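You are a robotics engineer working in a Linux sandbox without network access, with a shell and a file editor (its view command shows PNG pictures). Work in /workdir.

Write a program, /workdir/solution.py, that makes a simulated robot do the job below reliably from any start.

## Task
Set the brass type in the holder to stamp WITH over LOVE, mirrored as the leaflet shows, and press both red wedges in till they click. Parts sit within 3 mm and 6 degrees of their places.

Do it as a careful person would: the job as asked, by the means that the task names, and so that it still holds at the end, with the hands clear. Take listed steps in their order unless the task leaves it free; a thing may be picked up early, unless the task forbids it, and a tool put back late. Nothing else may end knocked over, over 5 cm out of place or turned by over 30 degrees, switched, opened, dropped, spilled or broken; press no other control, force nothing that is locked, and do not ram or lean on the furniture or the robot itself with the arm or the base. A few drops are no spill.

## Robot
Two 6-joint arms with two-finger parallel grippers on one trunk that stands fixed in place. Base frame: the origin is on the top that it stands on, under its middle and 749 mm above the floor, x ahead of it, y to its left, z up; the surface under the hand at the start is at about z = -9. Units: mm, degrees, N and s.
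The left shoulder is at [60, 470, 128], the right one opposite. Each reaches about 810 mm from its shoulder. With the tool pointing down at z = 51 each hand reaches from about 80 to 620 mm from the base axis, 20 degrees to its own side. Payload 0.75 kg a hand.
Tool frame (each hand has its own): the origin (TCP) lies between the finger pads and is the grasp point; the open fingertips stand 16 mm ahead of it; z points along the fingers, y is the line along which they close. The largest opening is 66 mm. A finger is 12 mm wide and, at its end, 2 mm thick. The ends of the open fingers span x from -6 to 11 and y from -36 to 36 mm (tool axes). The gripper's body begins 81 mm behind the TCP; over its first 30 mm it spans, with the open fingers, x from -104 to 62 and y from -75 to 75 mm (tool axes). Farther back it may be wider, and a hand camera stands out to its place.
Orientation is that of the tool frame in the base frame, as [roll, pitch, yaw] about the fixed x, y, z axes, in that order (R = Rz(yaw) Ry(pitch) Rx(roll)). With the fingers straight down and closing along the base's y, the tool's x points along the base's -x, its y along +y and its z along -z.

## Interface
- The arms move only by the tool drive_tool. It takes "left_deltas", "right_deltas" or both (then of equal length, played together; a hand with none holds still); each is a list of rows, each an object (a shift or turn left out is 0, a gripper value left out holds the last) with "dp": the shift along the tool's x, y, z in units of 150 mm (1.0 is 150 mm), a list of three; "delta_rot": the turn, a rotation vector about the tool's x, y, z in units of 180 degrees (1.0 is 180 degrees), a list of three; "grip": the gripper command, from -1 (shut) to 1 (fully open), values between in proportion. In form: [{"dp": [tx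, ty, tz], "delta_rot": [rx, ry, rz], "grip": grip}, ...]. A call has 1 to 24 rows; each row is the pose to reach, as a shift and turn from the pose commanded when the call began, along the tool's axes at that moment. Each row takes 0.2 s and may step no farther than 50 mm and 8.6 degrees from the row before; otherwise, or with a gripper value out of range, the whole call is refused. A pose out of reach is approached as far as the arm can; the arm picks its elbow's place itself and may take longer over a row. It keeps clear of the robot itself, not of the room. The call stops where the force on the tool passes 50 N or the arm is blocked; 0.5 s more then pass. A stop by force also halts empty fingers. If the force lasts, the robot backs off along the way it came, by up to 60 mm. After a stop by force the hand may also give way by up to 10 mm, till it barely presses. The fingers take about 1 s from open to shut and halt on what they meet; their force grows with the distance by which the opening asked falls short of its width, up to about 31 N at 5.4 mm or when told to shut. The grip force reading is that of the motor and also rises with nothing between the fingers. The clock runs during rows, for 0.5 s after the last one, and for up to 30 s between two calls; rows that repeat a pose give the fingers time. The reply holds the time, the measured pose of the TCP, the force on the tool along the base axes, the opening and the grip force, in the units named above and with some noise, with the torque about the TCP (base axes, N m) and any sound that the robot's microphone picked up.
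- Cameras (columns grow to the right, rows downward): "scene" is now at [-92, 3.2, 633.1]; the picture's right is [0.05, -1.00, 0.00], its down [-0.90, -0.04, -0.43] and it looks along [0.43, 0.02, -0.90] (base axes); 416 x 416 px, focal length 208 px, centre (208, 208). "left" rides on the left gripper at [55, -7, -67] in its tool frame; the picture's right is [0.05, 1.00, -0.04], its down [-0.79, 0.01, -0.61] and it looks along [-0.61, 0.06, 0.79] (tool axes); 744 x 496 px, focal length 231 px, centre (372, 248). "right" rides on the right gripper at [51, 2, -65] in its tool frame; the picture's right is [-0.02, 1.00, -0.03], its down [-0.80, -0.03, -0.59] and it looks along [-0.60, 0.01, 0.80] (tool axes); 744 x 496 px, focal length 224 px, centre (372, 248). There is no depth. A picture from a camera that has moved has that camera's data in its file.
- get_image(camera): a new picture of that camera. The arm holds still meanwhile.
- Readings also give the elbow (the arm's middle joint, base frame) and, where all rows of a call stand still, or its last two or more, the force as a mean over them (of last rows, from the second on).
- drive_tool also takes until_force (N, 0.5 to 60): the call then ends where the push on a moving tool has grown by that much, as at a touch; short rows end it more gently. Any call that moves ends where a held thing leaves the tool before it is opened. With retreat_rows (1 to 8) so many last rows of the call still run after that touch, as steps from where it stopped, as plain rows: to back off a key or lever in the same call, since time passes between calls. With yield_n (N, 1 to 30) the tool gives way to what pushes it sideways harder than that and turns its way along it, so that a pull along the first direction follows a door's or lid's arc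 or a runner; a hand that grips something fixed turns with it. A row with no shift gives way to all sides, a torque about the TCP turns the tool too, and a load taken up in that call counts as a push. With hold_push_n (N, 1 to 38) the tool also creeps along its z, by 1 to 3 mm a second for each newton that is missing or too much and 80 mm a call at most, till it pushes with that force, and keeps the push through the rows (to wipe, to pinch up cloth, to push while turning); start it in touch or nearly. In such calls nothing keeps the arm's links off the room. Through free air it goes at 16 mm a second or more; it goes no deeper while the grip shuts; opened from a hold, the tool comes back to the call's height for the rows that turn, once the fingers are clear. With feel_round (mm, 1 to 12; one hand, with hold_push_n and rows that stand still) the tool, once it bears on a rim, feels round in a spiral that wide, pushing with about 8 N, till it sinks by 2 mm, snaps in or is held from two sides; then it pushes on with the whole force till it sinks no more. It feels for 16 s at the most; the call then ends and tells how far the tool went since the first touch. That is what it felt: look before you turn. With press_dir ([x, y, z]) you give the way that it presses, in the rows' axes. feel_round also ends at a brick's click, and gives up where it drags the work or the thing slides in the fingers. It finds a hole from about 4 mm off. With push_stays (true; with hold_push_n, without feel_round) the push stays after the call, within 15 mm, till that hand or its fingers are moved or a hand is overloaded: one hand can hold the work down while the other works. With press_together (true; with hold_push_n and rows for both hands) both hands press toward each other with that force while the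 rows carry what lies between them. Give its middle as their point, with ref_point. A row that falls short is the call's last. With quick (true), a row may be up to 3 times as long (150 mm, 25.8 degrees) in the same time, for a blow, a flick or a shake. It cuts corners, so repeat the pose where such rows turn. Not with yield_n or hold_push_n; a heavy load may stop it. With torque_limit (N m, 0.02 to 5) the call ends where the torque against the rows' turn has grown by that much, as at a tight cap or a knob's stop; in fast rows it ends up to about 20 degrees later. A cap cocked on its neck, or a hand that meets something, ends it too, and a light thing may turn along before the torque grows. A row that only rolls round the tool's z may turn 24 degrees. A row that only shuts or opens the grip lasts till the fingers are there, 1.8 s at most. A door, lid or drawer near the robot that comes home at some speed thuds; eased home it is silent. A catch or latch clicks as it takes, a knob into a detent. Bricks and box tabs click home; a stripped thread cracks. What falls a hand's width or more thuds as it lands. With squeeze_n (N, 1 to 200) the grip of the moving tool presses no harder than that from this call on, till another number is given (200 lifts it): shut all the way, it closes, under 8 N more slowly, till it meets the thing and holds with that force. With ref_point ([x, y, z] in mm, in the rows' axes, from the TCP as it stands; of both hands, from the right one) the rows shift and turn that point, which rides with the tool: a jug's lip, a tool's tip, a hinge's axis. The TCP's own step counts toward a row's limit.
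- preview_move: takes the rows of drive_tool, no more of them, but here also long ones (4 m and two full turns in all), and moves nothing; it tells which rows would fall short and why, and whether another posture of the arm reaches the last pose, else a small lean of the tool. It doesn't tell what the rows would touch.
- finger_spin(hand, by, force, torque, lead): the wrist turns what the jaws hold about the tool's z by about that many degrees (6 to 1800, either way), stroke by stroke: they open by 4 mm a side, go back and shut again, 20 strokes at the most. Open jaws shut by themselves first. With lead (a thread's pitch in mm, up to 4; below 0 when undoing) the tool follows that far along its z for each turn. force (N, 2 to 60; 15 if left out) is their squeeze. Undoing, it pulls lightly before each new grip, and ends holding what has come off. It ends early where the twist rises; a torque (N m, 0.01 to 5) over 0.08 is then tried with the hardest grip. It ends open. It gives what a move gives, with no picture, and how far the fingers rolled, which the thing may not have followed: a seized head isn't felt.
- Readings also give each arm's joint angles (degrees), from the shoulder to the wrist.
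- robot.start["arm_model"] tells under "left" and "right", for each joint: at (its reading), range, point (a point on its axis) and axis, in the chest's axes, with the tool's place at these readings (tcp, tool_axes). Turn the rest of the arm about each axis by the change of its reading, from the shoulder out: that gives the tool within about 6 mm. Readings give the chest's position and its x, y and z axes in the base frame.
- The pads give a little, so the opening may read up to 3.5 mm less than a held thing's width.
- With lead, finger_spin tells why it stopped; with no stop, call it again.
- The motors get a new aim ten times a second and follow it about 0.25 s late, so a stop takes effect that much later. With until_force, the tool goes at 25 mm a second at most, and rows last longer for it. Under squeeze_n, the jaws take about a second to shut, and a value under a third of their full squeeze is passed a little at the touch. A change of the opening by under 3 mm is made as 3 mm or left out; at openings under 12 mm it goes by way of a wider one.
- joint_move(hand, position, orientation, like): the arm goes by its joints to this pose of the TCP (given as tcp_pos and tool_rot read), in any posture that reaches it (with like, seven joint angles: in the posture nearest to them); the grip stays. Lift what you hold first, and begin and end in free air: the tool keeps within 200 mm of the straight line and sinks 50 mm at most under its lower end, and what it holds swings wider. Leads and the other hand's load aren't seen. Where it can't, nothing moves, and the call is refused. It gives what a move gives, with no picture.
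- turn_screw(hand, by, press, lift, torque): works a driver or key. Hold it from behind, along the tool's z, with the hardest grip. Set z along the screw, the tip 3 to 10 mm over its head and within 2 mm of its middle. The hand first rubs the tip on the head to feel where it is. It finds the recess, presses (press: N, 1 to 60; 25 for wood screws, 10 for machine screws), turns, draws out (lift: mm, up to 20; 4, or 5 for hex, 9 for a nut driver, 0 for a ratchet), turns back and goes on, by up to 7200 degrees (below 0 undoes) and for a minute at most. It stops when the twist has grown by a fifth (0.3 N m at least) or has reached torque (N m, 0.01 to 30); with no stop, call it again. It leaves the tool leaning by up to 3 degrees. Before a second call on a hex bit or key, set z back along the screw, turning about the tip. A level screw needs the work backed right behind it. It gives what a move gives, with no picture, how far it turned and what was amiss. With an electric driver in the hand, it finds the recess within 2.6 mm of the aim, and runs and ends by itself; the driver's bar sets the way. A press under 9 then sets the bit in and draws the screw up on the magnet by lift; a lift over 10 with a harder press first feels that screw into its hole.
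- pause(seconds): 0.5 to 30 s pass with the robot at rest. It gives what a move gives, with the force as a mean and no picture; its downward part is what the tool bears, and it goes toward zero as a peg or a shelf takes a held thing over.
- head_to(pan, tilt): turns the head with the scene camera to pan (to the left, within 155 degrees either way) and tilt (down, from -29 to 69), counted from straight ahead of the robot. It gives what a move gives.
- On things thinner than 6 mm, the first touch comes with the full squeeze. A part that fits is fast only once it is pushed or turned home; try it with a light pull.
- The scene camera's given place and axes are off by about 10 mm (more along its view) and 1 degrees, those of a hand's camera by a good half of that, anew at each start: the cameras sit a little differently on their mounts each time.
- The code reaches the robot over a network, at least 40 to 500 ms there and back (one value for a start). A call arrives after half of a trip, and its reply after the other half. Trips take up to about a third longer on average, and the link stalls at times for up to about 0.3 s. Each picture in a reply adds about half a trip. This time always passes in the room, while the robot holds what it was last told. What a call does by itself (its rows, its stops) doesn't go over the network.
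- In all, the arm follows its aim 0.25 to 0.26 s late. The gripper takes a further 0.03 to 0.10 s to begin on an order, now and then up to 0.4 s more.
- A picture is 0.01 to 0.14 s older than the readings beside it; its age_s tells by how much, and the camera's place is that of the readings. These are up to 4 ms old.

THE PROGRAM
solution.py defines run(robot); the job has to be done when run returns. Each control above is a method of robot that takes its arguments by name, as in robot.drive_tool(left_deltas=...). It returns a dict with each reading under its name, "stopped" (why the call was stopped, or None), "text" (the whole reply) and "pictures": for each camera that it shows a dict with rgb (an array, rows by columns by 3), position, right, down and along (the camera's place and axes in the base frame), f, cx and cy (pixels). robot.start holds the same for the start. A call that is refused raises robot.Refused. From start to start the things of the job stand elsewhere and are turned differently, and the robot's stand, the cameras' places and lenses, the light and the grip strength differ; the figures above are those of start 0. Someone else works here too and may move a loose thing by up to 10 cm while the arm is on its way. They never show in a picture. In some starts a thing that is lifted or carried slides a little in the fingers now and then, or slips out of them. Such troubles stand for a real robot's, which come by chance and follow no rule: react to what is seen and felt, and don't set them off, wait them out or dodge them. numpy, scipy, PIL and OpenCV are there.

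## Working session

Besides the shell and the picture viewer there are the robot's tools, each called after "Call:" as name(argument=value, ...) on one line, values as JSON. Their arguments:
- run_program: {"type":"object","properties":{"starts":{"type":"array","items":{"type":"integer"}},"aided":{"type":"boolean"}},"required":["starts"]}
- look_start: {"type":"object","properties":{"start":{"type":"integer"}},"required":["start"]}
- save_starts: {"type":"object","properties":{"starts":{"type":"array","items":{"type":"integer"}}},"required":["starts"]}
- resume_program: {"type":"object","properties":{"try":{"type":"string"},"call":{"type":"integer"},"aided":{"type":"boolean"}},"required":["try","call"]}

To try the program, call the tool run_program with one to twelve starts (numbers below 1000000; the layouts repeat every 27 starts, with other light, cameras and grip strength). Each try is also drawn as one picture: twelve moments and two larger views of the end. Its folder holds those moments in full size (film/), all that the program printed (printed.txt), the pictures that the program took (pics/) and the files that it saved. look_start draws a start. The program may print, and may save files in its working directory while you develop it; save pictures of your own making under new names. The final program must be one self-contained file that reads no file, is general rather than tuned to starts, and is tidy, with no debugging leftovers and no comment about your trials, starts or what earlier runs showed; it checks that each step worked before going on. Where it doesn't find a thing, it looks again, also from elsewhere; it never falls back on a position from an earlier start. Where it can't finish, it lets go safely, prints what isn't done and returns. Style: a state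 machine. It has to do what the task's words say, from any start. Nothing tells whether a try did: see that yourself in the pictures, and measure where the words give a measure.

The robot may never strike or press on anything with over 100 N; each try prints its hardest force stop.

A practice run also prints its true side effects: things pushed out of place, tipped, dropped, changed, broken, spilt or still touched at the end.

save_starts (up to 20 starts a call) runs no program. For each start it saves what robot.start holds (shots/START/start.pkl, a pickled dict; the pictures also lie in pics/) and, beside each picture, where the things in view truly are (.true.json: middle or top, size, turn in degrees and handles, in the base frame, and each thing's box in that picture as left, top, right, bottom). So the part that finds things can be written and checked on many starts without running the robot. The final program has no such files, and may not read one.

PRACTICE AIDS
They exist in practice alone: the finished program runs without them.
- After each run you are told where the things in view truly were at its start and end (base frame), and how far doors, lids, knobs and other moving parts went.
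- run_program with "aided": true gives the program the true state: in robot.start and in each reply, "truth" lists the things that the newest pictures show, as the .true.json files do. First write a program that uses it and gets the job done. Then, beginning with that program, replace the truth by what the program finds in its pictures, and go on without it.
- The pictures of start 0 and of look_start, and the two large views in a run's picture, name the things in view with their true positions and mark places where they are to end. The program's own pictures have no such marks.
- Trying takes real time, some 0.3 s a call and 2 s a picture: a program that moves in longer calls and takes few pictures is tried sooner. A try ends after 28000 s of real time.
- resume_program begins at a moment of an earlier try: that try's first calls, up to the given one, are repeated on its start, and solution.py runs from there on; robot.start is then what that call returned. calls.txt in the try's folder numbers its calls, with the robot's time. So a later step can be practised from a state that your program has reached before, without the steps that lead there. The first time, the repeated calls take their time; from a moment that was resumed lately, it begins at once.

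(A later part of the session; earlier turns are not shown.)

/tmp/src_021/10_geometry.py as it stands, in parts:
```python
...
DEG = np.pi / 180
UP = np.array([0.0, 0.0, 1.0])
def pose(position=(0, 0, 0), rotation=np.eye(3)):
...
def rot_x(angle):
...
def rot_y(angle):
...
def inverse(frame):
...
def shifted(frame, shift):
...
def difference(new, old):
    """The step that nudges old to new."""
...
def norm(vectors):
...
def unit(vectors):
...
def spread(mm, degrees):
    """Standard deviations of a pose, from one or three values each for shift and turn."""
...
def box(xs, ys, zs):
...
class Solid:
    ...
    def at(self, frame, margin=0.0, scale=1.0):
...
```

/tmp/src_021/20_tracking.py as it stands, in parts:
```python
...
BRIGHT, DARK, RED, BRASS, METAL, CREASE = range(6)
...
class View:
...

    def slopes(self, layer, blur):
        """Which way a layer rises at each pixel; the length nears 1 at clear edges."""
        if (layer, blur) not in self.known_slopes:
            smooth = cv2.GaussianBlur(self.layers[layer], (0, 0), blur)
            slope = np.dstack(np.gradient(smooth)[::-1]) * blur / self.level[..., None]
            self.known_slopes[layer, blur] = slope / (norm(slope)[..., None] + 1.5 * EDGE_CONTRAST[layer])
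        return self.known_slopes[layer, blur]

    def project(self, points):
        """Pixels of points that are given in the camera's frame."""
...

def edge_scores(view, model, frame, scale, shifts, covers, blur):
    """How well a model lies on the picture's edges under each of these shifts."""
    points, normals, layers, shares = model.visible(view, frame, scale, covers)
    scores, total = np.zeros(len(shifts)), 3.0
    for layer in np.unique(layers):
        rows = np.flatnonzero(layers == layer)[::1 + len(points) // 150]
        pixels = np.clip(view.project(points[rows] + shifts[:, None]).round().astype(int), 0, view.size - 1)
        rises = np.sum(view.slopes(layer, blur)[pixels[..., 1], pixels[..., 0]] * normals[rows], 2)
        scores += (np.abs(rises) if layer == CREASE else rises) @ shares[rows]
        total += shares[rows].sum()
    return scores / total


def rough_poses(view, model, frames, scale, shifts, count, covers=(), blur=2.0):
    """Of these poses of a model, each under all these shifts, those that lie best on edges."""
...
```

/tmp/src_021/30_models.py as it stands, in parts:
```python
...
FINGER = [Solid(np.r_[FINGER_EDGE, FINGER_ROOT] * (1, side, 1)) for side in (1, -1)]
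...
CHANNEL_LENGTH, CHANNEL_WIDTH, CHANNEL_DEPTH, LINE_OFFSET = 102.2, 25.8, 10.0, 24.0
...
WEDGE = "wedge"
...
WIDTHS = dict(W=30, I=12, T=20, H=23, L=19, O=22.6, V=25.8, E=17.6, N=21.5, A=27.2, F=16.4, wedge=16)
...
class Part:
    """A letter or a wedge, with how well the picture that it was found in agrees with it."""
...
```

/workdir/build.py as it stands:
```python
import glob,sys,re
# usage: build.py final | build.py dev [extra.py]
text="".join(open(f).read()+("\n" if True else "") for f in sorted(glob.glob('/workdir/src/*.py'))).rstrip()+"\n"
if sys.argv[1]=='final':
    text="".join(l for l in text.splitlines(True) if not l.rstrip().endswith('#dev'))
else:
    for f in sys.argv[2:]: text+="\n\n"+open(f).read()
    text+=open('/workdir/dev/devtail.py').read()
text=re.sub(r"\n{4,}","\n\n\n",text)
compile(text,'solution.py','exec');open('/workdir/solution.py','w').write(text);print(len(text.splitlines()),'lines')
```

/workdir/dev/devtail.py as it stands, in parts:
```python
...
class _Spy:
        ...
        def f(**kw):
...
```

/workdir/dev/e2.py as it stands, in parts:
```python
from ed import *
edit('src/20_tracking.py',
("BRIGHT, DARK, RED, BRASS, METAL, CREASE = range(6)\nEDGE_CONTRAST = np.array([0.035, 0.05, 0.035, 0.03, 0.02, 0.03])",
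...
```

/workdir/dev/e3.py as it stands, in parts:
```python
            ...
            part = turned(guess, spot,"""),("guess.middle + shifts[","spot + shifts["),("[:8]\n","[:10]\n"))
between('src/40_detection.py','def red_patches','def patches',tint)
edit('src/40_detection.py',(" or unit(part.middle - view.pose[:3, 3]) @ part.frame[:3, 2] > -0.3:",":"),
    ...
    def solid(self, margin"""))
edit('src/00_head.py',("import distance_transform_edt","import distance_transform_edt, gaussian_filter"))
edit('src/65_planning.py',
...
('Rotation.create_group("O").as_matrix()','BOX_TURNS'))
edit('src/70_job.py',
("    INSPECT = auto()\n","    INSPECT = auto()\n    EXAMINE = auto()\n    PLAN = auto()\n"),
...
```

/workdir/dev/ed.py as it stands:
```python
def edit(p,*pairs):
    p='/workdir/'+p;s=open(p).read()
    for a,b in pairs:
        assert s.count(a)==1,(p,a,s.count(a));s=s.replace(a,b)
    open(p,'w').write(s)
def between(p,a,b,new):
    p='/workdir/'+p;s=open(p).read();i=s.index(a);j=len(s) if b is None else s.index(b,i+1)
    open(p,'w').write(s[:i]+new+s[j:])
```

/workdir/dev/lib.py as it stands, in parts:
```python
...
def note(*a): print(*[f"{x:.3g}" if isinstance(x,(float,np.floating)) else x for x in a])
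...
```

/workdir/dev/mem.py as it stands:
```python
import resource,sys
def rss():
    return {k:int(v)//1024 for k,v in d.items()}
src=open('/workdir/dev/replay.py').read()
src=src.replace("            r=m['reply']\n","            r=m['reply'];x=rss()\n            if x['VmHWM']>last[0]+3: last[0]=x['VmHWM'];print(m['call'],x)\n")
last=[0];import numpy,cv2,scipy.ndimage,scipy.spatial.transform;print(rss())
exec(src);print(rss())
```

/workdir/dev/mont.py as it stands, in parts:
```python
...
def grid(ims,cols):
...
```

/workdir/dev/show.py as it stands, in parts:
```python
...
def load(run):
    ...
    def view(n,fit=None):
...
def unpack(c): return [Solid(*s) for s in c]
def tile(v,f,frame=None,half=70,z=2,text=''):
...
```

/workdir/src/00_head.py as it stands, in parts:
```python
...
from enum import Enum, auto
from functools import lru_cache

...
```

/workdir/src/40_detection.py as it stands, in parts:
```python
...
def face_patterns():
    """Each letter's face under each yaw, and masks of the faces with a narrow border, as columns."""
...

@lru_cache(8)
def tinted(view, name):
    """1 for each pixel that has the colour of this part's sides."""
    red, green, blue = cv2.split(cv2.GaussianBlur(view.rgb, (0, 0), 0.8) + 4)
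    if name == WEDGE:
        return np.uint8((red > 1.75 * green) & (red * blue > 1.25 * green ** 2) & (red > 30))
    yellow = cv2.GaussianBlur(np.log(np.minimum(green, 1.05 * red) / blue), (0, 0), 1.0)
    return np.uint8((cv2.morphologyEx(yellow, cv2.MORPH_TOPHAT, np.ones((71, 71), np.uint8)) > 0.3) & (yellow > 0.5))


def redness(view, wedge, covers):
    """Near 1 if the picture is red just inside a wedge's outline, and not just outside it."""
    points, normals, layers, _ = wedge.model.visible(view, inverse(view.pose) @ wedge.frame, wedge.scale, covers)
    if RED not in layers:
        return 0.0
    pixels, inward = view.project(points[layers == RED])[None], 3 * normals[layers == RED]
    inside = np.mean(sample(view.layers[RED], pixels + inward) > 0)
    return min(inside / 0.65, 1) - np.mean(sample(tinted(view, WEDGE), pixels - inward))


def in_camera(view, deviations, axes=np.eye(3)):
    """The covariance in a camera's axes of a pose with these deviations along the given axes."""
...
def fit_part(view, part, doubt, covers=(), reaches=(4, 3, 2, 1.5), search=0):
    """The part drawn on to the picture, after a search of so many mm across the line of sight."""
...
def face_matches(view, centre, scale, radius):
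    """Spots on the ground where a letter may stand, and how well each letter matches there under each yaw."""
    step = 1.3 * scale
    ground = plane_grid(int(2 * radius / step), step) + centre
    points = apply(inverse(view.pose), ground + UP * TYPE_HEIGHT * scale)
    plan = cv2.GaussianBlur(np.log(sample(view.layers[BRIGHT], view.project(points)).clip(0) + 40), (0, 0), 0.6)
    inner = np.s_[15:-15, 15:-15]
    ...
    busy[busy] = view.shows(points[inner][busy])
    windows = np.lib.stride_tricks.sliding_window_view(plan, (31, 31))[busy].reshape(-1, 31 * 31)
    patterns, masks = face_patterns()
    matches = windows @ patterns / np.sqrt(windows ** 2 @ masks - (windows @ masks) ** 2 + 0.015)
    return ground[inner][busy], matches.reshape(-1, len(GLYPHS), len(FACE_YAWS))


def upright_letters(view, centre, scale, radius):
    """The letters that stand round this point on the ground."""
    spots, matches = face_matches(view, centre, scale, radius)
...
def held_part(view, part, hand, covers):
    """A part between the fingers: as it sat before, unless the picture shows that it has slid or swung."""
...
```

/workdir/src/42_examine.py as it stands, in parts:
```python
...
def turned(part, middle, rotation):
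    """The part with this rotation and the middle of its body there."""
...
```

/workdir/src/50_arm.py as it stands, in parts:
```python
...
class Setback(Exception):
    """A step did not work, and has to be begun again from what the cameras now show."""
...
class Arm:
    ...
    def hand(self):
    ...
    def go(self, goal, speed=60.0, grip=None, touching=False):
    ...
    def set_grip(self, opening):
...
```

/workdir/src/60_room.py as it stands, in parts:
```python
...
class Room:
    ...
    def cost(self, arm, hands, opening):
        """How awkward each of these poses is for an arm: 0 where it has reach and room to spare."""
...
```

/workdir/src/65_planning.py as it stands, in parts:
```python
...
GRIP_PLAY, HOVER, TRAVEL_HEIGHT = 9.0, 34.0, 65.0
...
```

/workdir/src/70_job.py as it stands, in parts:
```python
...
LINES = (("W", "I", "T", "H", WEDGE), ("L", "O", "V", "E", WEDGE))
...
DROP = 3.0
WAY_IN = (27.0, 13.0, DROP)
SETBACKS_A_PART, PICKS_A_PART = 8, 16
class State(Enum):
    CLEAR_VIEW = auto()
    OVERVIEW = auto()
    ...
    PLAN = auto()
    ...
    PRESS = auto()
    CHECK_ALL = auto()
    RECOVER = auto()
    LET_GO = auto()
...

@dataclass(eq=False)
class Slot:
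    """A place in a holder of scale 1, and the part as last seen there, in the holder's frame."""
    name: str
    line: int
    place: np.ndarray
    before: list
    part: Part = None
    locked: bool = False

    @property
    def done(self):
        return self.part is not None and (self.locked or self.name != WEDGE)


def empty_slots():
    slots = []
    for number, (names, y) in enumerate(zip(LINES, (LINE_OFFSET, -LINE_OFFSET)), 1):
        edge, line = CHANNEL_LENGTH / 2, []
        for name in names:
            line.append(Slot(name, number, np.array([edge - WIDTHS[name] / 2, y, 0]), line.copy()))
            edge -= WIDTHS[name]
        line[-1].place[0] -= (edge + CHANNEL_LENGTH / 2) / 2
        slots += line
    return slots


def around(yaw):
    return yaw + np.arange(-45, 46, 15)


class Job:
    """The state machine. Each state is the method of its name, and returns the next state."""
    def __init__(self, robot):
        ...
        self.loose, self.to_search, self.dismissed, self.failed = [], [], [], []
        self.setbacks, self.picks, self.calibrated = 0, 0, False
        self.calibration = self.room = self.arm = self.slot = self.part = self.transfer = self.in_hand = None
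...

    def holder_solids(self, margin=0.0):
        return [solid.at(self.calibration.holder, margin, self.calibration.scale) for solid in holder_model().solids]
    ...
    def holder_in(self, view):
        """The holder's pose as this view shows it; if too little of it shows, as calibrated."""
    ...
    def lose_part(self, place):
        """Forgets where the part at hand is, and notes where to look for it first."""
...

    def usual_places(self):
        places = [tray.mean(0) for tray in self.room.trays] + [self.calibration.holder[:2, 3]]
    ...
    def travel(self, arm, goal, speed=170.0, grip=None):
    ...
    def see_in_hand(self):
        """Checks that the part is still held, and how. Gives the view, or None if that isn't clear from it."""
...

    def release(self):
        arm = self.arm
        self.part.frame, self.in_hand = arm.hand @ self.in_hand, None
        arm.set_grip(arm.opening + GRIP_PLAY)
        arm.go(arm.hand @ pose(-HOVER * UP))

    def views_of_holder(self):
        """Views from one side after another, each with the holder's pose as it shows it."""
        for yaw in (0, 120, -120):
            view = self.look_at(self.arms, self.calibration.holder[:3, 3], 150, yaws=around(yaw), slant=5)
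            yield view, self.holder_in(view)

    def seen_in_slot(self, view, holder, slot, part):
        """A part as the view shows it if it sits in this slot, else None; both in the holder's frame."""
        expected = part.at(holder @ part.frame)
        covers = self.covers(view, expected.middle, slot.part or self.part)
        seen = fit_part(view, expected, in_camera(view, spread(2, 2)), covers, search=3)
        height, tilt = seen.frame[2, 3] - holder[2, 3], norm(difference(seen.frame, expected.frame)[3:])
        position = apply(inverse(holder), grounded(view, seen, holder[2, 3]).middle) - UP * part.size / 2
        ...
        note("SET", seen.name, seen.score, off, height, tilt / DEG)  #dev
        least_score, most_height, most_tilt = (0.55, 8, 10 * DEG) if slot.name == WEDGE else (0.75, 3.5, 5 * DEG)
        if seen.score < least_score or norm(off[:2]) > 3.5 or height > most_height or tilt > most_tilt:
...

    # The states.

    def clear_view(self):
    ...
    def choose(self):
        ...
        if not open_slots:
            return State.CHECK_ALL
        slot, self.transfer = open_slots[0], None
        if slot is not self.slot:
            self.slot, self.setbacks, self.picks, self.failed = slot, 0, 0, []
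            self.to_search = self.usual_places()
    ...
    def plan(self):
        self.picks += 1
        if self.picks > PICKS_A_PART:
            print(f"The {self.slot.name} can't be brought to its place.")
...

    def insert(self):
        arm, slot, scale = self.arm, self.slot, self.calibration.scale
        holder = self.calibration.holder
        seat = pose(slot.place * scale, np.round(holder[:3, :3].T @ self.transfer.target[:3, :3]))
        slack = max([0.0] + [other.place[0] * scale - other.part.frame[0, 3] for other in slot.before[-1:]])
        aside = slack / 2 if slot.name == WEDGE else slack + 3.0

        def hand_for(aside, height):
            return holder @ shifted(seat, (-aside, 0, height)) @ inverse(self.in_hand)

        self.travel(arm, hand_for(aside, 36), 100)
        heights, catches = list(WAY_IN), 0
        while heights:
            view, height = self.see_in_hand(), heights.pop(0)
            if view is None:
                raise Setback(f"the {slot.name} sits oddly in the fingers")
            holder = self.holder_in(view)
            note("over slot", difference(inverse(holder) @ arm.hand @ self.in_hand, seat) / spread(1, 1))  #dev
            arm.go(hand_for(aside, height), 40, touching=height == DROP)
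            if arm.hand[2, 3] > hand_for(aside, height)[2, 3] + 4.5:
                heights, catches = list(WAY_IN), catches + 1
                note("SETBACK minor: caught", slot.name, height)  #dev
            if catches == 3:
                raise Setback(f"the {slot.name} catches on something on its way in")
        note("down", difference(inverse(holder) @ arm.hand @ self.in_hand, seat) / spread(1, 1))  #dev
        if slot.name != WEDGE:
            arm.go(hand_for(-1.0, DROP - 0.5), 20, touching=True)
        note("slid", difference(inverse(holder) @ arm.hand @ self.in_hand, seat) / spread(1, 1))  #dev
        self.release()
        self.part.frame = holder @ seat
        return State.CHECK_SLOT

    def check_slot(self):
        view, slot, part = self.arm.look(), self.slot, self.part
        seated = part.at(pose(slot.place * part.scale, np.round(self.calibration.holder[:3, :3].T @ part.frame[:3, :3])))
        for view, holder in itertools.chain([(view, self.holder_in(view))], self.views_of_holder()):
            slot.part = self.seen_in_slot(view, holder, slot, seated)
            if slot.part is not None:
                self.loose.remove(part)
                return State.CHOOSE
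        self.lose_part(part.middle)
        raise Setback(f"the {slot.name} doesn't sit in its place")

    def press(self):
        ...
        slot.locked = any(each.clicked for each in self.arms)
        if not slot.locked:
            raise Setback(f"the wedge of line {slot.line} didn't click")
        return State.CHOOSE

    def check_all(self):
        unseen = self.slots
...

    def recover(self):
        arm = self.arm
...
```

View /tmp/m.png

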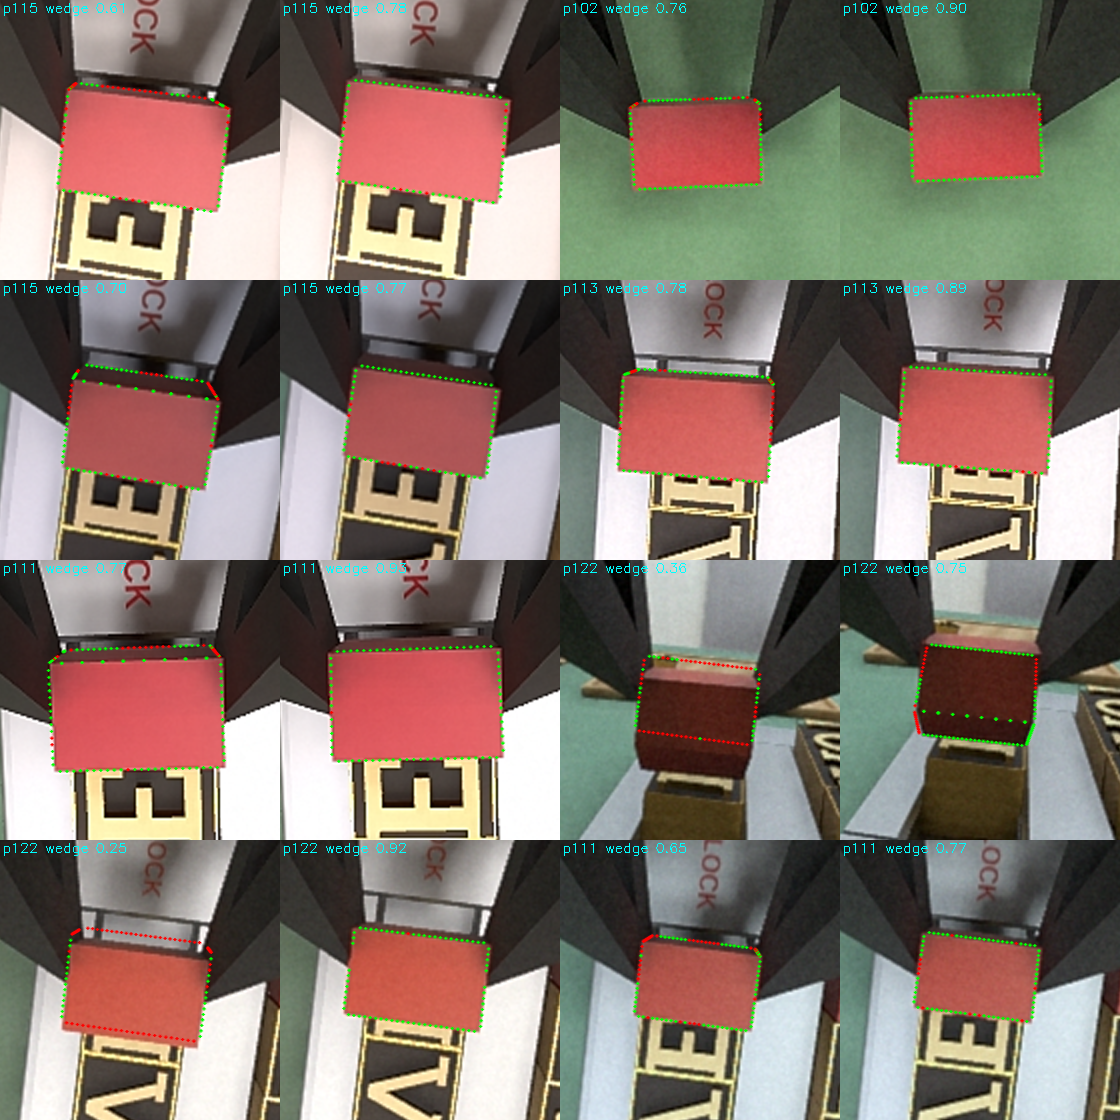

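```bash
cd /workdir && cp -r src /tmp/src_025 && cat > /tmp/e.py <<'EOF'
import sys; sys.path.insert(0,'/workdir/dev')
from ed import *
edit('src/20_tracking.py',
('''        pixels = np.clip(view.project(points[rows] + shifts[:, None]).round().astype(int), 0, view.size - 1)
        rises = np.sum(view.slopes(layer, blur)[pixels[..., 1], pixels[..., 0]] * normals[rows], 2)
        scores += (np.abs(rises) if layer == CREASE else rises) @ shares[rows]
''','''        for batch in batches(len(shifts)):
            pixels = np.clip(view.project(points[rows] + shifts[batch, None]).round().astype(int), 0, view.size - 1)
            rises = np.sum(view.slopes(layer, blur)[pixels[..., 1], pixels[..., 0]] * normals[rows], 2)
            scores[batch] += (np.abs(rises) if layer == CREASE else rises) @ shares[rows]
'''),
('''def edge_scores(''','''def batches(count, size=1000):
    """Slices through a long array, to save memory."""
    return [slice(first, first + size) for first in range(0, count, size)]


def edge_scores('''))
edit('src/40_detection.py',
('''@lru_cache(8)
def tinted''','''@lru_cache(1)
def tinted'''),
('''    windows = np.lib.stride_tricks.sliding_window_view(plan, (31, 31))[busy].reshape(-1, 31 * 31)
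    patterns, masks = face_patterns()
    matches = windows @ patterns / np.sqrt(windows ** 2 @ masks - (windows @ masks) ** 2 + 0.015)
''','''    patterns, masks = face_patterns()
    rows, columns = np.nonzero(busy)
    matches = np.zeros((len(rows), patterns.shape[1]), np.float32)
    for batch in batches(len(rows)):
        windows = np.lib.stride_tricks.sliding_window_view(plan, (31, 31))[rows[batch], columns[batch]].reshape(-1, 31 * 31)
        matches[batch] = windows @ patterns / np.sqrt(windows ** 2 @ masks - (windows @ masks) ** 2 + 0.015)
'''))
between('src/40_detection.py','@lru_cache(1)\ndef tinted','def redness','''def tinted(view, name):
    """1 for each pixel that has the colour of this part's sides."""
    return view.red_mask if name == WEDGE else view.brass_mask


''')
edit('src/20_tracking.py',
('''    def slopes(self, layer, blur):''','''    @cached_property
    def red_mask(self):
        red, green, blue = cv2.split(cv2.GaussianBlur(self.rgb, (0, 0), 0.8) + 4)
        return np.uint8((red > 1.75 * green) & (red * blue > 1.25 * green ** 2) & (red > 30))

    @cached_property
    def brass_mask(self):
        red, green, blue = cv2.split(cv2.GaussianBlur(self.rgb, (0, 0), 0.8) + 4)
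        yellow = cv2.GaussianBlur(np.log(np.minimum(green, 1.05 * red) / blue), (0, 0), 1.0)
        return np.uint8((cv2.morphologyEx(yellow, cv2.MORPH_TOPHAT, np.ones((71, 71), np.uint8)) > 0.3) & (yellow > 0.5))

    def slopes(self, layer, blur):'''))
edit('src/00_head.py',('from functools import lru_cache','from functools import cached_property, lru_cache'))
EOF
python3 /tmp/e.py && python3 build.py dev && python3 dev/mem.py 025_start104 && diff <(cut -d' ' -f4- /tmp/replay/notes.txt) <(cut -d' ' -f4- runs/025_start104/notes.txt) | head
```

```text
2080 lines
{'VmHWM': 78, 'VmRSS': 78, 'RssAnon': 36}
1 {'VmHWM': 100, 'VmRSS': 100, 'RssAnon': 55}
7 {'VmHWM': 158, 'VmRSS': 138, 'RssAnon': 87}
9 {'VmHWM': 171, 'VmRSS': 171, 'RssAnon': 120}
17 {'VmHWM': 211, 'VmRSS': 211, 'RssAnon': 161}
28 {'VmHWM': 215, 'VmRSS': 157, 'RssAnon': 106}
PICK: the left arm was stopped: stopped in row 6 (left hand): the held thing left the tool; the commanded pose is now the measured one
PICK: the fingers didn't get round the wedge
[413 p143 823s] cpu 41.3
{'VmHWM': 215, 'VmRSS': 209, 'RssAnon': 158}
549c549
< cpu 41.3
---
> cpu 45.1
```

```bash
cd /workdir && cat > /tmp/e.py <<'EOF'
import sys; sys.path.insert(0,'/workdir/dev')
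from ed import *
between('src/40_detection.py','def held_part','def grounded','''def held_part(view, part, hand, covers):
    """A part between the fingers: as it sat before, unless the picture shows that it has slid
    or, more clearly still, that it has swung."""
    def merit(each):
        return each.score - 0.05 * (each is not steady) - min(0.025 * norm(difference(each.frame, part.frame)[3:]) / DEG, 0.3)

    doubt = in_camera(view, spread((0.4, 0.3, 0.4), 0.6), hand[:3, :3])
    steady = fit_part(view, part, doubt, covers, (2, 1.5, 1.5))
    fingers = inverse(view.pose) @ hand
    shifts = box(np.arange(-9, 9.1, 0.9), (0,), np.arange(-9, 12.1, 1.2)) @ fingers[:3, :3].T
    fits = [steady]
    for swings, leeway, count in (((0,), 0.6, 3), (range(-42, 43, 6), 4, 4)):
        frames = [fingers @ pose(rotation=rot_y(swing * DEG)) @ inverse(hand) @ part.frame for swing in swings]
        doubt = in_camera(view, spread((1.5, 0.3, 1.5), (0.6, leeway, 0.6)), hand[:3, :3])
        fits += [fit_part(view, part.at(view.pose @ frame), doubt, covers, (3, 2, 1.5))
                 for frame in rough_poses(view, part.model, frames, part.scale, shifts, count, covers, blur=1.5)]
    note("in hand", part.name, *[x for each in (steady, max(fits, key=merit)) for x in (each.score, (difference(inverse(hand) @ each.frame, inverse(hand) @ part.frame) / spread(1, 1)).round(1))])  #dev
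    return max(fits, key=merit)


''')
EOF
python3 /tmp/e.py; cd dev; cat > h2.py <<'EOF'
from show import *
import re
_n=[]
import lib
lib.note=lambda *a:_n.append(a)
for run in sorted(glob.glob('/workdir/runs/02[1-5]*')+glob.glob('/workdir/runs/018*')):
    if not os.path.exists(run+'/notes.txt'): continue
    todo=[]
    for l in open(run+'/notes.txt'):
        w=l.split('] ',1)[-1];f=lambda s:np.array(re.findall(r'-?\d+\.?\d*(?:e-?\d+)?',s),float)
        if w.startswith('plan'): side=w.split()[2]
        if w.startswith('in hand'):
            v=f(w)
            if v[7]>v[0]+.05: todo.append((int(l.split()[1][1:]),side,v))
    if not todo: continue
    L,view=load(run)
    for p,side,v in todo:
        fs=[m for m in L if m['kind']=='fit' and m['pic']==p];f=fs[0];V=view(p,f)
        r=[m for m in L if m['kind']=='call' and m['pic']==p and m['reply'].get('pictures')][0]
        # hand from the finger solids
        c=[s.corners for s in V.covers];src=np.r_[FINGER[0].corners,FINGER[1].corners]
        gap=norm(c[0][1]-c[1][1])/2+.05;src[:len(c[0]),1]+=gap;src[len(c[0]):,1]-=gap;dst=np.r_[c[0],c[1]]
        R=Rotation.align_vectors(dst-dst.mean(0),src-src.mean(0))[0].as_matrix();hand=V.pose@pose(dst.mean(0)-R@src.mean(0),R)
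        part=Part(f['name'],f['prior'],f['scale']);s=held_part(V,part,hand,unpack(f['covers']))
        T=r['reply'].get('truth');tt=''
        if T:
            t=min([x for x in T if ('wedge' if part.name==WEDGE else 'letter '+part.name.lower()) in x['name']],key=lambda x:norm(np.array(x['centre'])-s.middle));tt=f"true tilt {t['tilt']} est {np.arccos(s.frame[2,2])/DEG:.0f}"
        print(os.path.basename(run),p,part.name,v[0],'old',v[7],v[[8,10,12]],'new %.2f'%s.score,_n[-1][-1][[0,2,4]],tt)
EOF
python3 h2.py
```

```text
018_start4 40 T 0.596 old 0.906 [-0.5  2.7 -1.4] new 0.91 [-0.4  2.7 -1.2] true tilt 1 est 1
018_start4 117 wedge 0.761 old 0.825 [ 0.  -0.3 -8. ] new 0.74 [ 0.  -0.  -0.3] true tilt 90 est 89
018_start4 118 wedge 0.803 old 0.927 [ 0.7 -0.2  8.9] new 0.80 [-0.1  0.2  1.1] true tilt 98 est 91
018_start5 130 wedge 0.835 old 0.925 [ 3.1  2.9 11.1] new 0.82 [-0.1  0.1 -0.2] true tilt 0 est 0
018_start6 122 wedge 0.25 old 0.918 [ 3.1  5.5 11.9] new 0.89 [0.3 3.2 1. ] true tilt 1 est 1
018_start6 124 wedge 0.808 old 0.921 [ 3.   1.4 10.5] new 0.81 [-0.  -0.1  0.1] true tilt 11 est 0
018_start7 38 T 0.268 old 0.898 [0.1 4.3 0.8] new 0.90 [0.1 4.3 0.7] true tilt 2 est 1
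018_start8 108 wedge 0.813 old 0.903 [ 2.8  2.9 10.9] new 0.78 [-0.  -0.2  0.2] true tilt 1 est 1
018_start9 117 wedge 0.701 old 0.865 [0.6 2.9 5.2] new 0.64 [ 0.  -0.1 -0. ] true tilt 1 est 0
021_start10 122 wedge 0.786 old 0.917 [1.3 0.5 3.7] new 0.79 [ 0.1 -0.1 -0. ] true tilt 90 est 90
021_start11 128 wedge 0.523 old 0.886 [-0.5 -1.1  1.5] new 0.88 [-0.4 -1.5  1. ] true tilt 90 est 90
021_start11 131 wedge 0.635 old 0.85 [1.1 1.2 4.5] new 0.69 [0.1 0.2 0.4] true tilt 0 est 0
021_start12 121 wedge 0.848 old 0.9 [ 2.2  4.1 11.9] new 0.85 [0.1 0.  0.1] true tilt 0 est 0
021_start13 57 wedge 0.67 old 0.808 [ 0.2 -1.  -2.1] new 0.78 [ 0.2 -1.  -2.1] true tilt 0 est 2
021_start7 120 wedge 0.736 old 0.794 [ 1.6 -0.2  3.8] new 0.79 [ 0.9 -1.3  0.8] true tilt 0 est 1
022_start15 122 wedge 0.364 old 0.75 [12.4  5.8 30.9] new 0.75 [12.4  5.8 30.9] true tilt 0 est 49
022_start16 38 T 0.0639 old 0.948 [-0.4  5.  -2.1] new 0.94 [-0.3  5.  -1.7] true tilt 2 est 2
022_start16 108 wedge 0.298 old 0.899 [3.3 3.7 8.9] new 0.83 [1.9 1.3 2. ] true tilt 3 est 2
022_start16 109 wedge 0.62 old 0.908 [0.8 0.4 2.4] new 0.85 [-1.4 -2.  -6.1] true tilt 6 est 6
022_start17 111 wedge 0.775 old 0.93 [2.4 3.1 9.7] new 0.70 [0.  0.  0.1] true tilt 0 est 0
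022_start19 112 wedge 0.743 old 0.905 [0.4 0.1 1.7] new 0.90 [0.4 0.1 1.7] true tilt 90 est 88
022_start19 113 wedge 0.775 old 0.894 [ 2.4  2.8 10.4] new 0.78 [-0.3 -0.1 -0.6] true tilt 1 est 1
022_start20 113 wedge 0.736 old 0.825 [ 2.2 -0.9  4.6] new 0.81 [ 2.4 -1.3  4.4] true tilt 4 est 4
023_start1 41 W 0.572 old 0.651 [ 5.7 -7.2  7.7] new 0.57 [ 0.5 -0.2  0.1] true tilt 90 est 90
023_start1 42 W 0.538 old 0.844 [-4.2  7.3 -3.4] new 0.81 [-3.4  7.6 -0.4] true tilt 7 est 0
023_start1 83 wedge 0.76 old 0.816 [ 0.9 -1.5  0.6] new 0.76 [-0.1 -0.2  0.4] true tilt 0 est 0
023_start1 94 L 0.253 old 0.936 [ 0.1  3.4 -0.2] new 0.94 [ 0.1  3.5 -0.1] true tilt 0 est 0
023_start1 121 E 0.46 old 0.92 [-0.5  2.3 -1.7] new 0.92 [-0.4  2.3 -1.4] true tilt 1 est 1
023_start15 111 wedge 0.652 old 0.772 [ 3.7  3.  14.7] new 0.65 [0.  0.1 0.3] true tilt 1 est 0
023_start22 101 wedge 0.725 old 0.796 [-0.7 -1.9 -1.3] new 0.80 [-0.7 -1.9 -1.3] true tilt 90 est 90
023_start22 115 wedge 0.702 old 0.773 [ 3.6  4.2 15. ] new 0.70 [ 0.1 -0.1  0. ] true tilt 1 est 0
023_start23 131 wedge 0.754 old 0.805 [ 0.9 -1.2 -2.6] new 0.75 [ 0.7 -0.3 -1.5] true tilt 90 est 93
023_start23 134 wedge 0.537 old 0.748 [2.5 0.7 8.1] new 0.54 [ 0.2 -0.2  0.4] true tilt 1 est 1
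023_start24 102 wedge 0.764 old 0.896 [ 4.1  2.2 12.3] new 0.76 [0.5 0.1 0.7] true tilt 1 est 1
023_start25 57 wedge 0.813 old 0.885 [-0.1 -1.7 -2.9] new 0.87 [ 0.8 -1.5 -0.4] true tilt 1 est 0
023_start25 113 E 0.65 old 0.855 [ 3.3 -5.9  1.3] new 0.85 [ 3.  -5.9  0.1] true tilt 90 est 89
023_start25 114 E 0.627 old 0.695 [0.1 2.  5.2] new 0.63 [-0.   0.5 -0. ] true tilt 1 est 0
023_start25 146 wedge 0.6 old 0.733 [ 1.6 -1.4  2.4] new 0.72 [ 1.8 -2.   1.2] true tilt 0 est 1
023_start25 147 wedge 0.73 old 0.791 [-1.  -3.9 -8.9] new 0.73 [ 0.2 -0.4 -0.1] true tilt 2 est 0
023_start26 38 T 0.191 old 0.89 [-0.4  3.6 -0.4] new 0.89 [-0.4  3.6 -0.4] true tilt 0 est 0
023_start26 109 wedge 0.715 old 0.813 [1.2 2.4 6.9] new 0.72 [ 0.  -0.1 -0.1] true tilt 1 est 0
024_start35 55 wedge 0.725 old 0.825 [-0.  -1.3 -0.9] new 0.83 [-0.  -1.3 -0.9] true tilt 0 est 1
024_start38 63 wedge 0.509 old 0.666 [-0.3 -1.1 -0.9] new 0.67 [-0.3 -1.1 -0.9] true tilt 2 est 1
024_start38 115 wedge 0.606 old 0.784 [ 2.9  2.5 10.7] new 0.76 [0.7 1.  2.1] true tilt 1 est 2
025_start102 98 E 0.763 old 0.826 [-0.7 -1.2 -0.8] new 0.83 [-0.7 -1.2 -0.7] 
025_start102 116 wedge 0.704 old 0.817 [ 1.2 -0.1  3.6] new 0.82 [ 1.2 -0.1  3.6] 
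025_start103 47 H 0.552 old 0.96 [-0.2  2.6 -0.1] new 0.96 [-0.3  2.7 -0.1] 
025_start104 140 wedge 0.731 old 0.814 [ 3.1  2.9 12.6] new 0.73 [-0.   0.1 -0. ] 
025_start105 32 I 0.818 old 0.884 [1.2 0.5 3.8] new 0.82 [-0.4 -0.1 -1.1] 
025_start106 28 I 0.717 old 0.769 [ 3.5 -1.6 31.6] new 0.72 [ 0.5  0.  -0.4] 
025_start106 29 I 0.743 old 0.816 [ 0.7 -0.2 11.2] new 0.74 [ 0.  -0.1  0. ] 
025_start106 31 I 0.557 old 0.739 [3.4 3.1 3.3] new 0.81 [ 3.7  2.2 -0. ] 
025_start106 113 T 0.275 old 0.934 [ 0.5 -1.4  3. ] new 0.91 [-1.1 -1.4 -0.8] 
025_start107 109 wedge 0.587 old 0.638 [0.  0.1 0.2] new 0.64 [0.  0.1 0.2] 
025_start108 116 wedge 0.62 old 0.825 [ 3.   3.2 11.7] new 0.77 [0.8 2.  4.3] 
025_start109 116 wedge 0.724 old 0.791 [1.2 0.2 3.5] new 0.72 [-0.1 -0.1 -0.2] 
025_start110 57 wedge 0.781 old 0.881 [1.2 2.3 6.5] new 0.78 [ 0.1 -0.1  0.3] 
```

```bash
cd /workdir/dev && cat > h3.py <<'EOF'
from show import *
rows=[]
for run in sorted(glob.glob('/workdir/runs/02[1-5]*')+glob.glob('/workdir/runs/018*')):
    if not os.path.exists(run+'/notes.txt'): continue
    L,view=load(run)
    for f in L:
        if f['kind']=='fit' and f['who']=='seen_in_slot':
            part=Part(f['name'],f['prior'],f['scale']);steep=-unit(part.middle-f['pose'][:3,3])[2];r=[]
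            if f['name']==WEDGE:
                V=view(f['pic'],f)
                r=[fit_part(V,turned(part,part.middle,part.frame[:3,:3]@rot_x(a*DEG)),f['doubt'],unpack(f['covers']),search=3).score for a in (90,180,270)]
            rows.append((os.path.basename(run),f['pic'],f['name'],round(steep,2),round(f['score'],2),np.array(r)))
W=[r for r in rows if r[2]==WEDGE];W.sort(key=lambda r:r[4]-r[5].max())
for r in W[:16]: print(*r)
print(len(W),np.percentile([r[4]-r[5].max() for r in W],[10,50,90]))
rows.sort(key=lambda r:r[3])
for r in rows[:12]: print(*r)
EOF
python3 h3.py
```

```text
025_start110 61 wedge 0.97 0.67 [0.41 0.73 0.49]
022_start19 59 wedge 0.94 0.86 [0.27 0.79 0.3 ]
024_start35 59 wedge 0.92 0.85 [0.53 0.78 0.3 ]
021_start14 128 wedge 0.92 0.82 [0.45 0.75 0.35]
022_start20 116 wedge 0.96 0.8 [0.27 0.71 0.27]
021_start13 59 wedge 1.0 0.7 [0.4  0.61 0.42]
023_start1 149 wedge 0.97 0.92 [0.31 0.83 0.33]
022_start18 111 wedge 0.96 0.91 [0.3  0.81 0.31]
024_start35 116 wedge 0.96 0.9 [0.35 0.8  0.34]
023_start0 59 wedge 0.9 0.83 [0.39 0.73 0.29]
023_start24 111 wedge 0.94 0.78 [0.28 0.67 0.28]
021_start11 132 wedge 0.97 0.77 [0.32 0.66 0.31]
025_start108 65 wedge 0.92 0.84 [0.32 0.73 0.32]
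023_start22 59 wedge 0.94 0.93 [0.29 0.82 0.25]
021_start7 59 wedge 0.94 0.93 [0.29 0.81 0.27]
018_start4 127 wedge 0.94 0.95 [0.29 0.82 0.32]
147 [0.12 0.29 0.44]
025_start106 32 I -0.01 0.77 []
023_start25 32 I 0.57 0.87 []
022_start20 118 W 0.7 0.89 []
023_start23 137 W 0.71 0.91 []
023_start26 112 W 0.71 0.91 []
018_start6 127 W 0.72 0.93 []
025_start104 143 W 0.72 0.92 []
022_start20 118 I 0.75 0.89 []
022_start20 118 L 0.75 0.88 []
018_start6 127 L 0.76 0.9 []
023_start23 137 I 0.76 0.92 []
023_start26 112 I 0.76 0.94 []
```

```bash
cd /workdir/dev && cat > h4.py <<'EOF'
from show import *
L,view=load('025_start107');f=[f for f in L if f['kind']=='fit' and f['pic']==110][0];V=view(110,f);part=Part(f['name'],f['prior'],f['scale']);ims=[tile(V,f)]
for a in (90,180,270):
  for up in (0,2):
    s=fit_part(V,turned(part,part.middle+up*UP,part.frame[:3,:3]@rot_x(a*DEG)),f['doubt'],unpack(f['covers']),search=3)
    print(a,up,s.score,redness(V,s,unpack(f['covers'])),s.middle-part.middle);ims.append(tile(V,f,s.frame,text='%.2f'%s.score))
cv2.imwrite('/tmp/m.png',grid(ims,4))
EOF
python3 h4.py
```

```text
90 0 0.3199122217635601 0.8 [ 1.91 -1.19  2.26]
90 2 0.38653973237100164 0.8352941176470589 [2.77 0.08 3.27]
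180 0 0.35480358049707217 0.6521739130434783 [-0.51 -3.45  1.64]
180 2 0.48622248862981626 0.8241758241758241 [ 0.55 -1.69  6.24]
270 0 0.4005345281681475 0.8444444444444444 [-0.04  0.17  3.45]
270 2 0.41462966746651303 0.8681318681318682 [-0.08  0.37  4.26]
```

View /tmp/m.png

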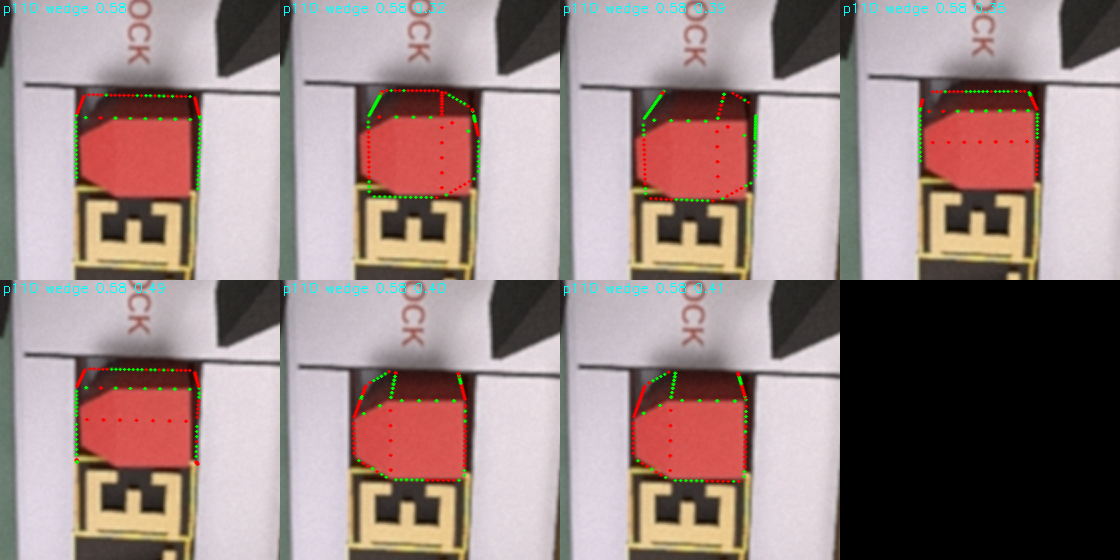

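```bash
cd /workdir && cat > /tmp/e.py <<'EOF'
import sys; sys.path.insert(0,'/workdir/dev')
from ed import *
J='src/70_job.py'
between(J,'@dataclass(eq=False)\nclass Slot','def around','''@dataclass(eq=False)
class Slot:
    """A place in a holder of scale 1, and the part as last seen there, in the holder's frame."""
    name: str
    line: int
    place: np.ndarray
    part: Part = None
    locked: bool = False
    picks: int = 0

    @property
    def done(self):
        return self.part is not None and (self.locked or self.name != WEDGE)

    @property
    def slack(self):
        """How far the part stands off its place, toward the end of its line."""
        return max(self.place[0] * self.part.scale - self.part.frame[0, 3], 0)


def empty_slots():
    slots = []
    for line, (names, y) in enumerate(zip(LINES, (LINE_OFFSET, -LINE_OFFSET)), 1):
        edge = CHANNEL_LENGTH / 2
        for name in names:
            slots.append(Slot(name, line, np.array([edge - WIDTHS[name] / 2, y, 0])))
            edge -= WIDTHS[name]
        slots[-1].place[0] -= (edge + CHANNEL_LENGTH / 2) / 2
    return slots


''')
between(J,'    def release(self):','    def views_of_holder','''    def release(self):
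        """Opens the fingers and draws them off so that neither of them rubs along the part."""
        arm, held_at = self.arm, self.arm.hand
        self.part.frame, self.in_hand = held_at @ self.in_hand, None
        arm.set_grip(arm.opening + GRIP_PLAY)
        if norm(difference(arm.hand, held_at)[:3]) > 1.5:
            note("SETBACK minor: shift at release", difference(arm.hand, held_at)[:3])  #dev
            arm.go(shifted(held_at, 2 * UP), 20, touching=True)
        arm.go(held_at @ pose(-HOVER * UP))

''')
between(J,'    def insert(self):','    def check_slot','''    def insert(self):
        arm, slot, scale = self.arm, self.slot, self.calibration.scale
        holder = self.calibration.holder
        seat = pose(slot.place * scale, np.round(holder[:3, :3].T @ self.transfer.target[:3, :3]))
        ahead, behind = self.neighbour(-1), self.neighbour(1)
        hemmed_in = slot.name == WEDGE or behind is not None
        slack = sum(each.slack for each in (ahead, behind) if each is not None)
        aside = slack / 2 if hemmed_in else slack + 3.0

        def hand_for(aside, height):
            """The hand's pose with the part so high; near the floor, a little higher to keep the fingers off the walls."""
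            hand = shifted(seat, (-aside, 0, height)) @ inverse(self.in_hand)
            over_walls = hand[2, 3] - 5 * abs(hand[2, 0]) - CHANNEL_DEPTH * scale
            return holder @ shifted(hand, np.clip(4 - over_walls, 0, 2.5) * UP)

        self.travel(arm, hand_for(aside, 36), 100)
        heights, catches = list(WAY_IN), 0
        while heights:
            view, height = self.see_in_hand(), heights.pop(0)
            if view is None or self.room.cost(arm, [hand_for(aside, DROP)], arm.opening)[0] > self.transfer.cost + 15:
                raise Setback(f"the {slot.name} sits oddly in the fingers")
            holder = self.holder_in(view)
            note("over slot", difference(inverse(holder) @ arm.hand @ self.in_hand, seat) / spread(1, 1))  #dev
            arm.go(hand_for(aside, height), 40, touching=height == DROP)
            if arm.hand[2, 3] > hand_for(aside, height)[2, 3] + 4:
                heights, catches = list(WAY_IN), catches + 1
                note("SETBACK minor: caught", slot.name, height)  #dev
            if catches == 3:
                self.in_doubt = True
                raise Setback(f"the {slot.name} catches on something on its way in")
        note("down", difference(inverse(holder) @ arm.hand @ self.in_hand, seat) / spread(1, 1))  #dev
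        if not hemmed_in:
            arm.go(hand_for(-1.0, DROP), 20, touching=True)
        note("slid", difference(inverse(holder) @ arm.hand @ self.in_hand, seat) / spread(1, 1))  #dev
        self.release()
        self.part.frame = holder @ seat
        return State.CHECK_SLOT

''')
between(J,'    def check_all(self):','    def recover','''    def check_line(self):
        for slot in self.not_seated([slot for slot in self.slots if slot.line == self.slot.line and slot.part is not None]):
            self.take_back(slot)
        self.in_doubt = False
        return State.CHOOSE

    def check_all(self):
        for slot in self.not_seated(self.slots):
            slot.part = None
        return State.RETREAT

''')
edit(J,
('    CHECK_ALL = auto()\n','    CHECK_LINE = auto()\n    CHECK_ALL = auto()\n'),
('self.setbacks, self.picks, self.calibrated = 0, 0, False','self.setbacks, self.calibrated, self.in_doubt = 0, False, False'),
('''    def holder_solids(self, margin=0.0):''','''    def neighbour(self, step):
        """The slot before (-1) or after (1) the one at hand in its line, if a part sits in it."""
        other = self.slots[(self.slots.index(self.slot) + step) % len(self.slots)]
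        return other if other.line == self.slot.line and other.part is not None else None

    def holder_solids(self, margin=0.0):'''),
('''    def usual_places(self):''','''    def take_back(self, slot):
        """Counts the part in a slot as lying loose there, to be looked at and set anew."""
        self.loose.append(Part(slot.name, self.calibration.holder @ slot.part.frame, slot.part.scale, 0.1))
        slot.part = None

    def usual_places(self):'''),
('''        expected = part.at(holder @ part.frame)
''','''        expected = part.at(holder @ part.frame)
        if unit(view.pose[:3, 3] - expected.middle)[2] < 0.55:
            return None
'''),
('(0.55, 8, 10 * DEG) if slot.name == WEDGE else (0.75, 3.5, 5 * DEG)','(0.7, 8, 10 * DEG) if slot.name == WEDGE else (0.8, 3.5, 5 * DEG)'),
('''    # The states.
''','''    def not_seated(self, slots):
        """Those of these slots in which no view shows the part that was put there."""
        for view, holder in self.views_of_holder():
            slots = [slot for slot in slots if self.seen_in_slot(view, holder, slot, slot.part) is None]
            if not slots:
                break
        return slots

    # The states.
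'''),
('''            return State.CHECK_ALL
''','''            return State.CHECK_ALL
        if self.in_doubt:
            return State.CHECK_LINE
'''),
('self.slot, self.setbacks, self.picks, self.failed = slot, 0, 0, []','self.slot, self.setbacks, self.failed, self.dismissed = slot, 0, [], []'),
('''        self.picks += 1
        if self.picks > PICKS_A_PART:''','''        self.slot.picks += 1
        if self.slot.picks > PICKS_A_PART:'''),
('''        if not slot.locked:
            raise Setback(f"the wedge of line {slot.line} didn't click")
        return State.CHOOSE
''','''        if slot.locked:
            return State.CHOOSE
        if self.setbacks % 2:
            self.take_back(slot)
            self.in_doubt = True
        raise Setback(f"the wedge of line {slot.line} didn't click")
'''),
('''        self.lose_part(part.middle)
        raise''','''        self.lose_part(part.middle)
        self.in_doubt = True
        raise'''))
EOF
python3 /tmp/e.py; python3 build.py dev; ls dev/*.py | tr '\n' ' '; grep -n "^310\|^311\|^328" runs/025_start107/calls.txt
```

```text
2127 lines
dev/base0.py dev/data.py dev/det1.py dev/devtail.py dev/dims.py dev/drops.py dev/e1.py dev/e2.py dev/e3.py dev/ed.py dev/fit_fingers.py dev/fit_holder.py dev/fit_holder2.py dev/fit_holder3.py dev/fit_kin.py dev/fit_kin2.py dev/fit_parts.py dev/fr1.py dev/fr2.py dev/fr3.py dev/g1.py dev/g2.py dev/g3.py dev/glyph1.py dev/glyph2.py dev/glyph3.py dev/guard2.py dev/h1.py dev/h2.py dev/h3.py dev/h4.py dev/hchk.py dev/intr.py dev/kin.py dev/lag0.py dev/lib.py dev/mem.py dev/mont.py dev/mounts.py dev/moved.py dev/old.py dev/old_solution_collect.py dev/r1.py dev/r2.py dev/r3.py dev/refine.py dev/refit.py dev/rel.py dev/replay.py dev/s1.py dev/sc1.py dev/sc2.py dev/sc3.py dev/sc4.py dev/sc5.py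 dev/scene0.py dev/show.py dev/surpr.py dev/t1.py dev/t2.py dev/t3.py dev/verdict.py dev/w1.py dev/w2.py dev/wedge1.py dev/wedge2.py dev/x_around.py dev/x_drop.py dev/x_guard.py dev/x_press.py 310:310 656.3 s drive_tool
311:311 656.6 s get_image
328:328 689.7 s drive_tool
```

```bash
cd /workdir && cat > /tmp/e.py <<'EOF'
import sys; sys.path.insert(0,'/workdir/dev')
from ed import *
edit('src/70_job.py',('''        self.lose_part(part.middle)
        self.in_doubt = True
''','''        self.lose_part(part.middle)
'''))
EOF
python3 /tmp/e.py; cat > dev/x_resume.py <<'EOF'
_FILLED=10
_survey=Job.survey
def _s(self):
    for i,slot in enumerate(self.slots[:_FILLED]):
        slot.part=Part(slot.name,pose(slot.place*self.calibration.scale),self.calibration.scale);slot.locked=i<_FILLED-1
    return _survey(self)
Job.survey=_s
EOF
python3 build.py dev dev/x_resume.py
```

```text
2135 lines
```

Call:
resume_program(try="025_start107", call=310)

```text
start 107: the program ran to its end; ended at 1239 s after 257 calls; force stops 0; side effects: none; picture: runs/026_start107/film.png
truly, at the start (base frame, mm): letter w type middle [325.0, 341.0, 7.0], turned -50.0 degrees; letter i type middle [327.0, -263.0, 7.0], turned -153.0 degrees; letter t type middle [256.0, 256.0, 7.0], turned 2.0 degrees; letter h type middle [267.0, -326.0, 7.0], turned -166.0 degrees; letter l type middle [266.0, -247.0, 7.0], turned 133.0 degrees; letter o type middle [248.0, 451.0, 7.0], turned 5.0 degrees; letter v type middle [246.0, -196.0, 7.0], turned -63.0 degrees; letter e type middle [346.0, 429.0, 7.0], turned -165.0 degrees; locking wedge middle [178.0, 179.0, -2.0], turned -151.0 degrees; locking wedge middle [345.0, -339.0, 6.0], turned 85.0 degrees; letter f type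 middle [327.0, -168.0, 7.0], turned -79.0 degrees; type setting leaflet middle [547.0, 69.0, 132.0], turned -85.0 degrees; letter n type middle [332.0, 278.0, 7.0], turned -94.0 degrees; wooden type tray middle [300.0, -255.0, -5.0], turned -79.0 degrees; letter a type middle [253.0, 364.0, 8.0], turned -94.0 degrees; wooden type tray middle [295.0, 361.0, -5.0], turned -94.0 degrees
truly, at the end (base frame, mm): letter w type middle [334.0, -8.0, 14.0], turned -89.0 degrees; letter i type middle [334.0, 12.0, 14.0], turned -89.0 degrees; letter t type middle [334.0, 28.0, 14.0], turned -89.0 degrees; letter h type middle [333.0, 49.0, 14.0], turned 91.0 degrees; letter l type middle [287.0, -14.0, 14.0], turned -89.0 degrees; letter o type middle [287.0, 6.0, 14.0], turned -89.0 degrees; letter v type middle [287.0, 29.0, 14.0], turned -89.0 degrees; letter e type middle [287.0, 50.0, 14.0], turned -89.0 degrees; locking wedge middle [287.0, 68.0, 13.0], turned -88.0 degrees; locking wedge middle [333.0, 69.0, 13.0], turned -89.0 degrees; letter a type middle [253.0, 364.0, 8.0], turned -94.0 degrees; glue remover bottle middle [489.0, -421.0, 103.0], turned 143.0 degrees; wooden type tray middle [295.0, 361.0, -5.0], turned -94.0 degrees; letter n type middle [332.0, 278.0, 7.0], turned -94.0 degrees; wooden type tray middle [300.0, -255.0, -5.0], turned -79.0 degrees; letter f type middle [327.0, -168.0, 7.0], turned -79.0 degrees
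PRESS: the wedge of line 2 didn't click
PRESS: the wedge of line 2 didn't click
PRESS: the wedge of line 2 didn't click
PRESS: the wedge of line 2 didn't click
PICK: the wedge is no longer where it was
[257 p73 1239s] cpu 35.5
```

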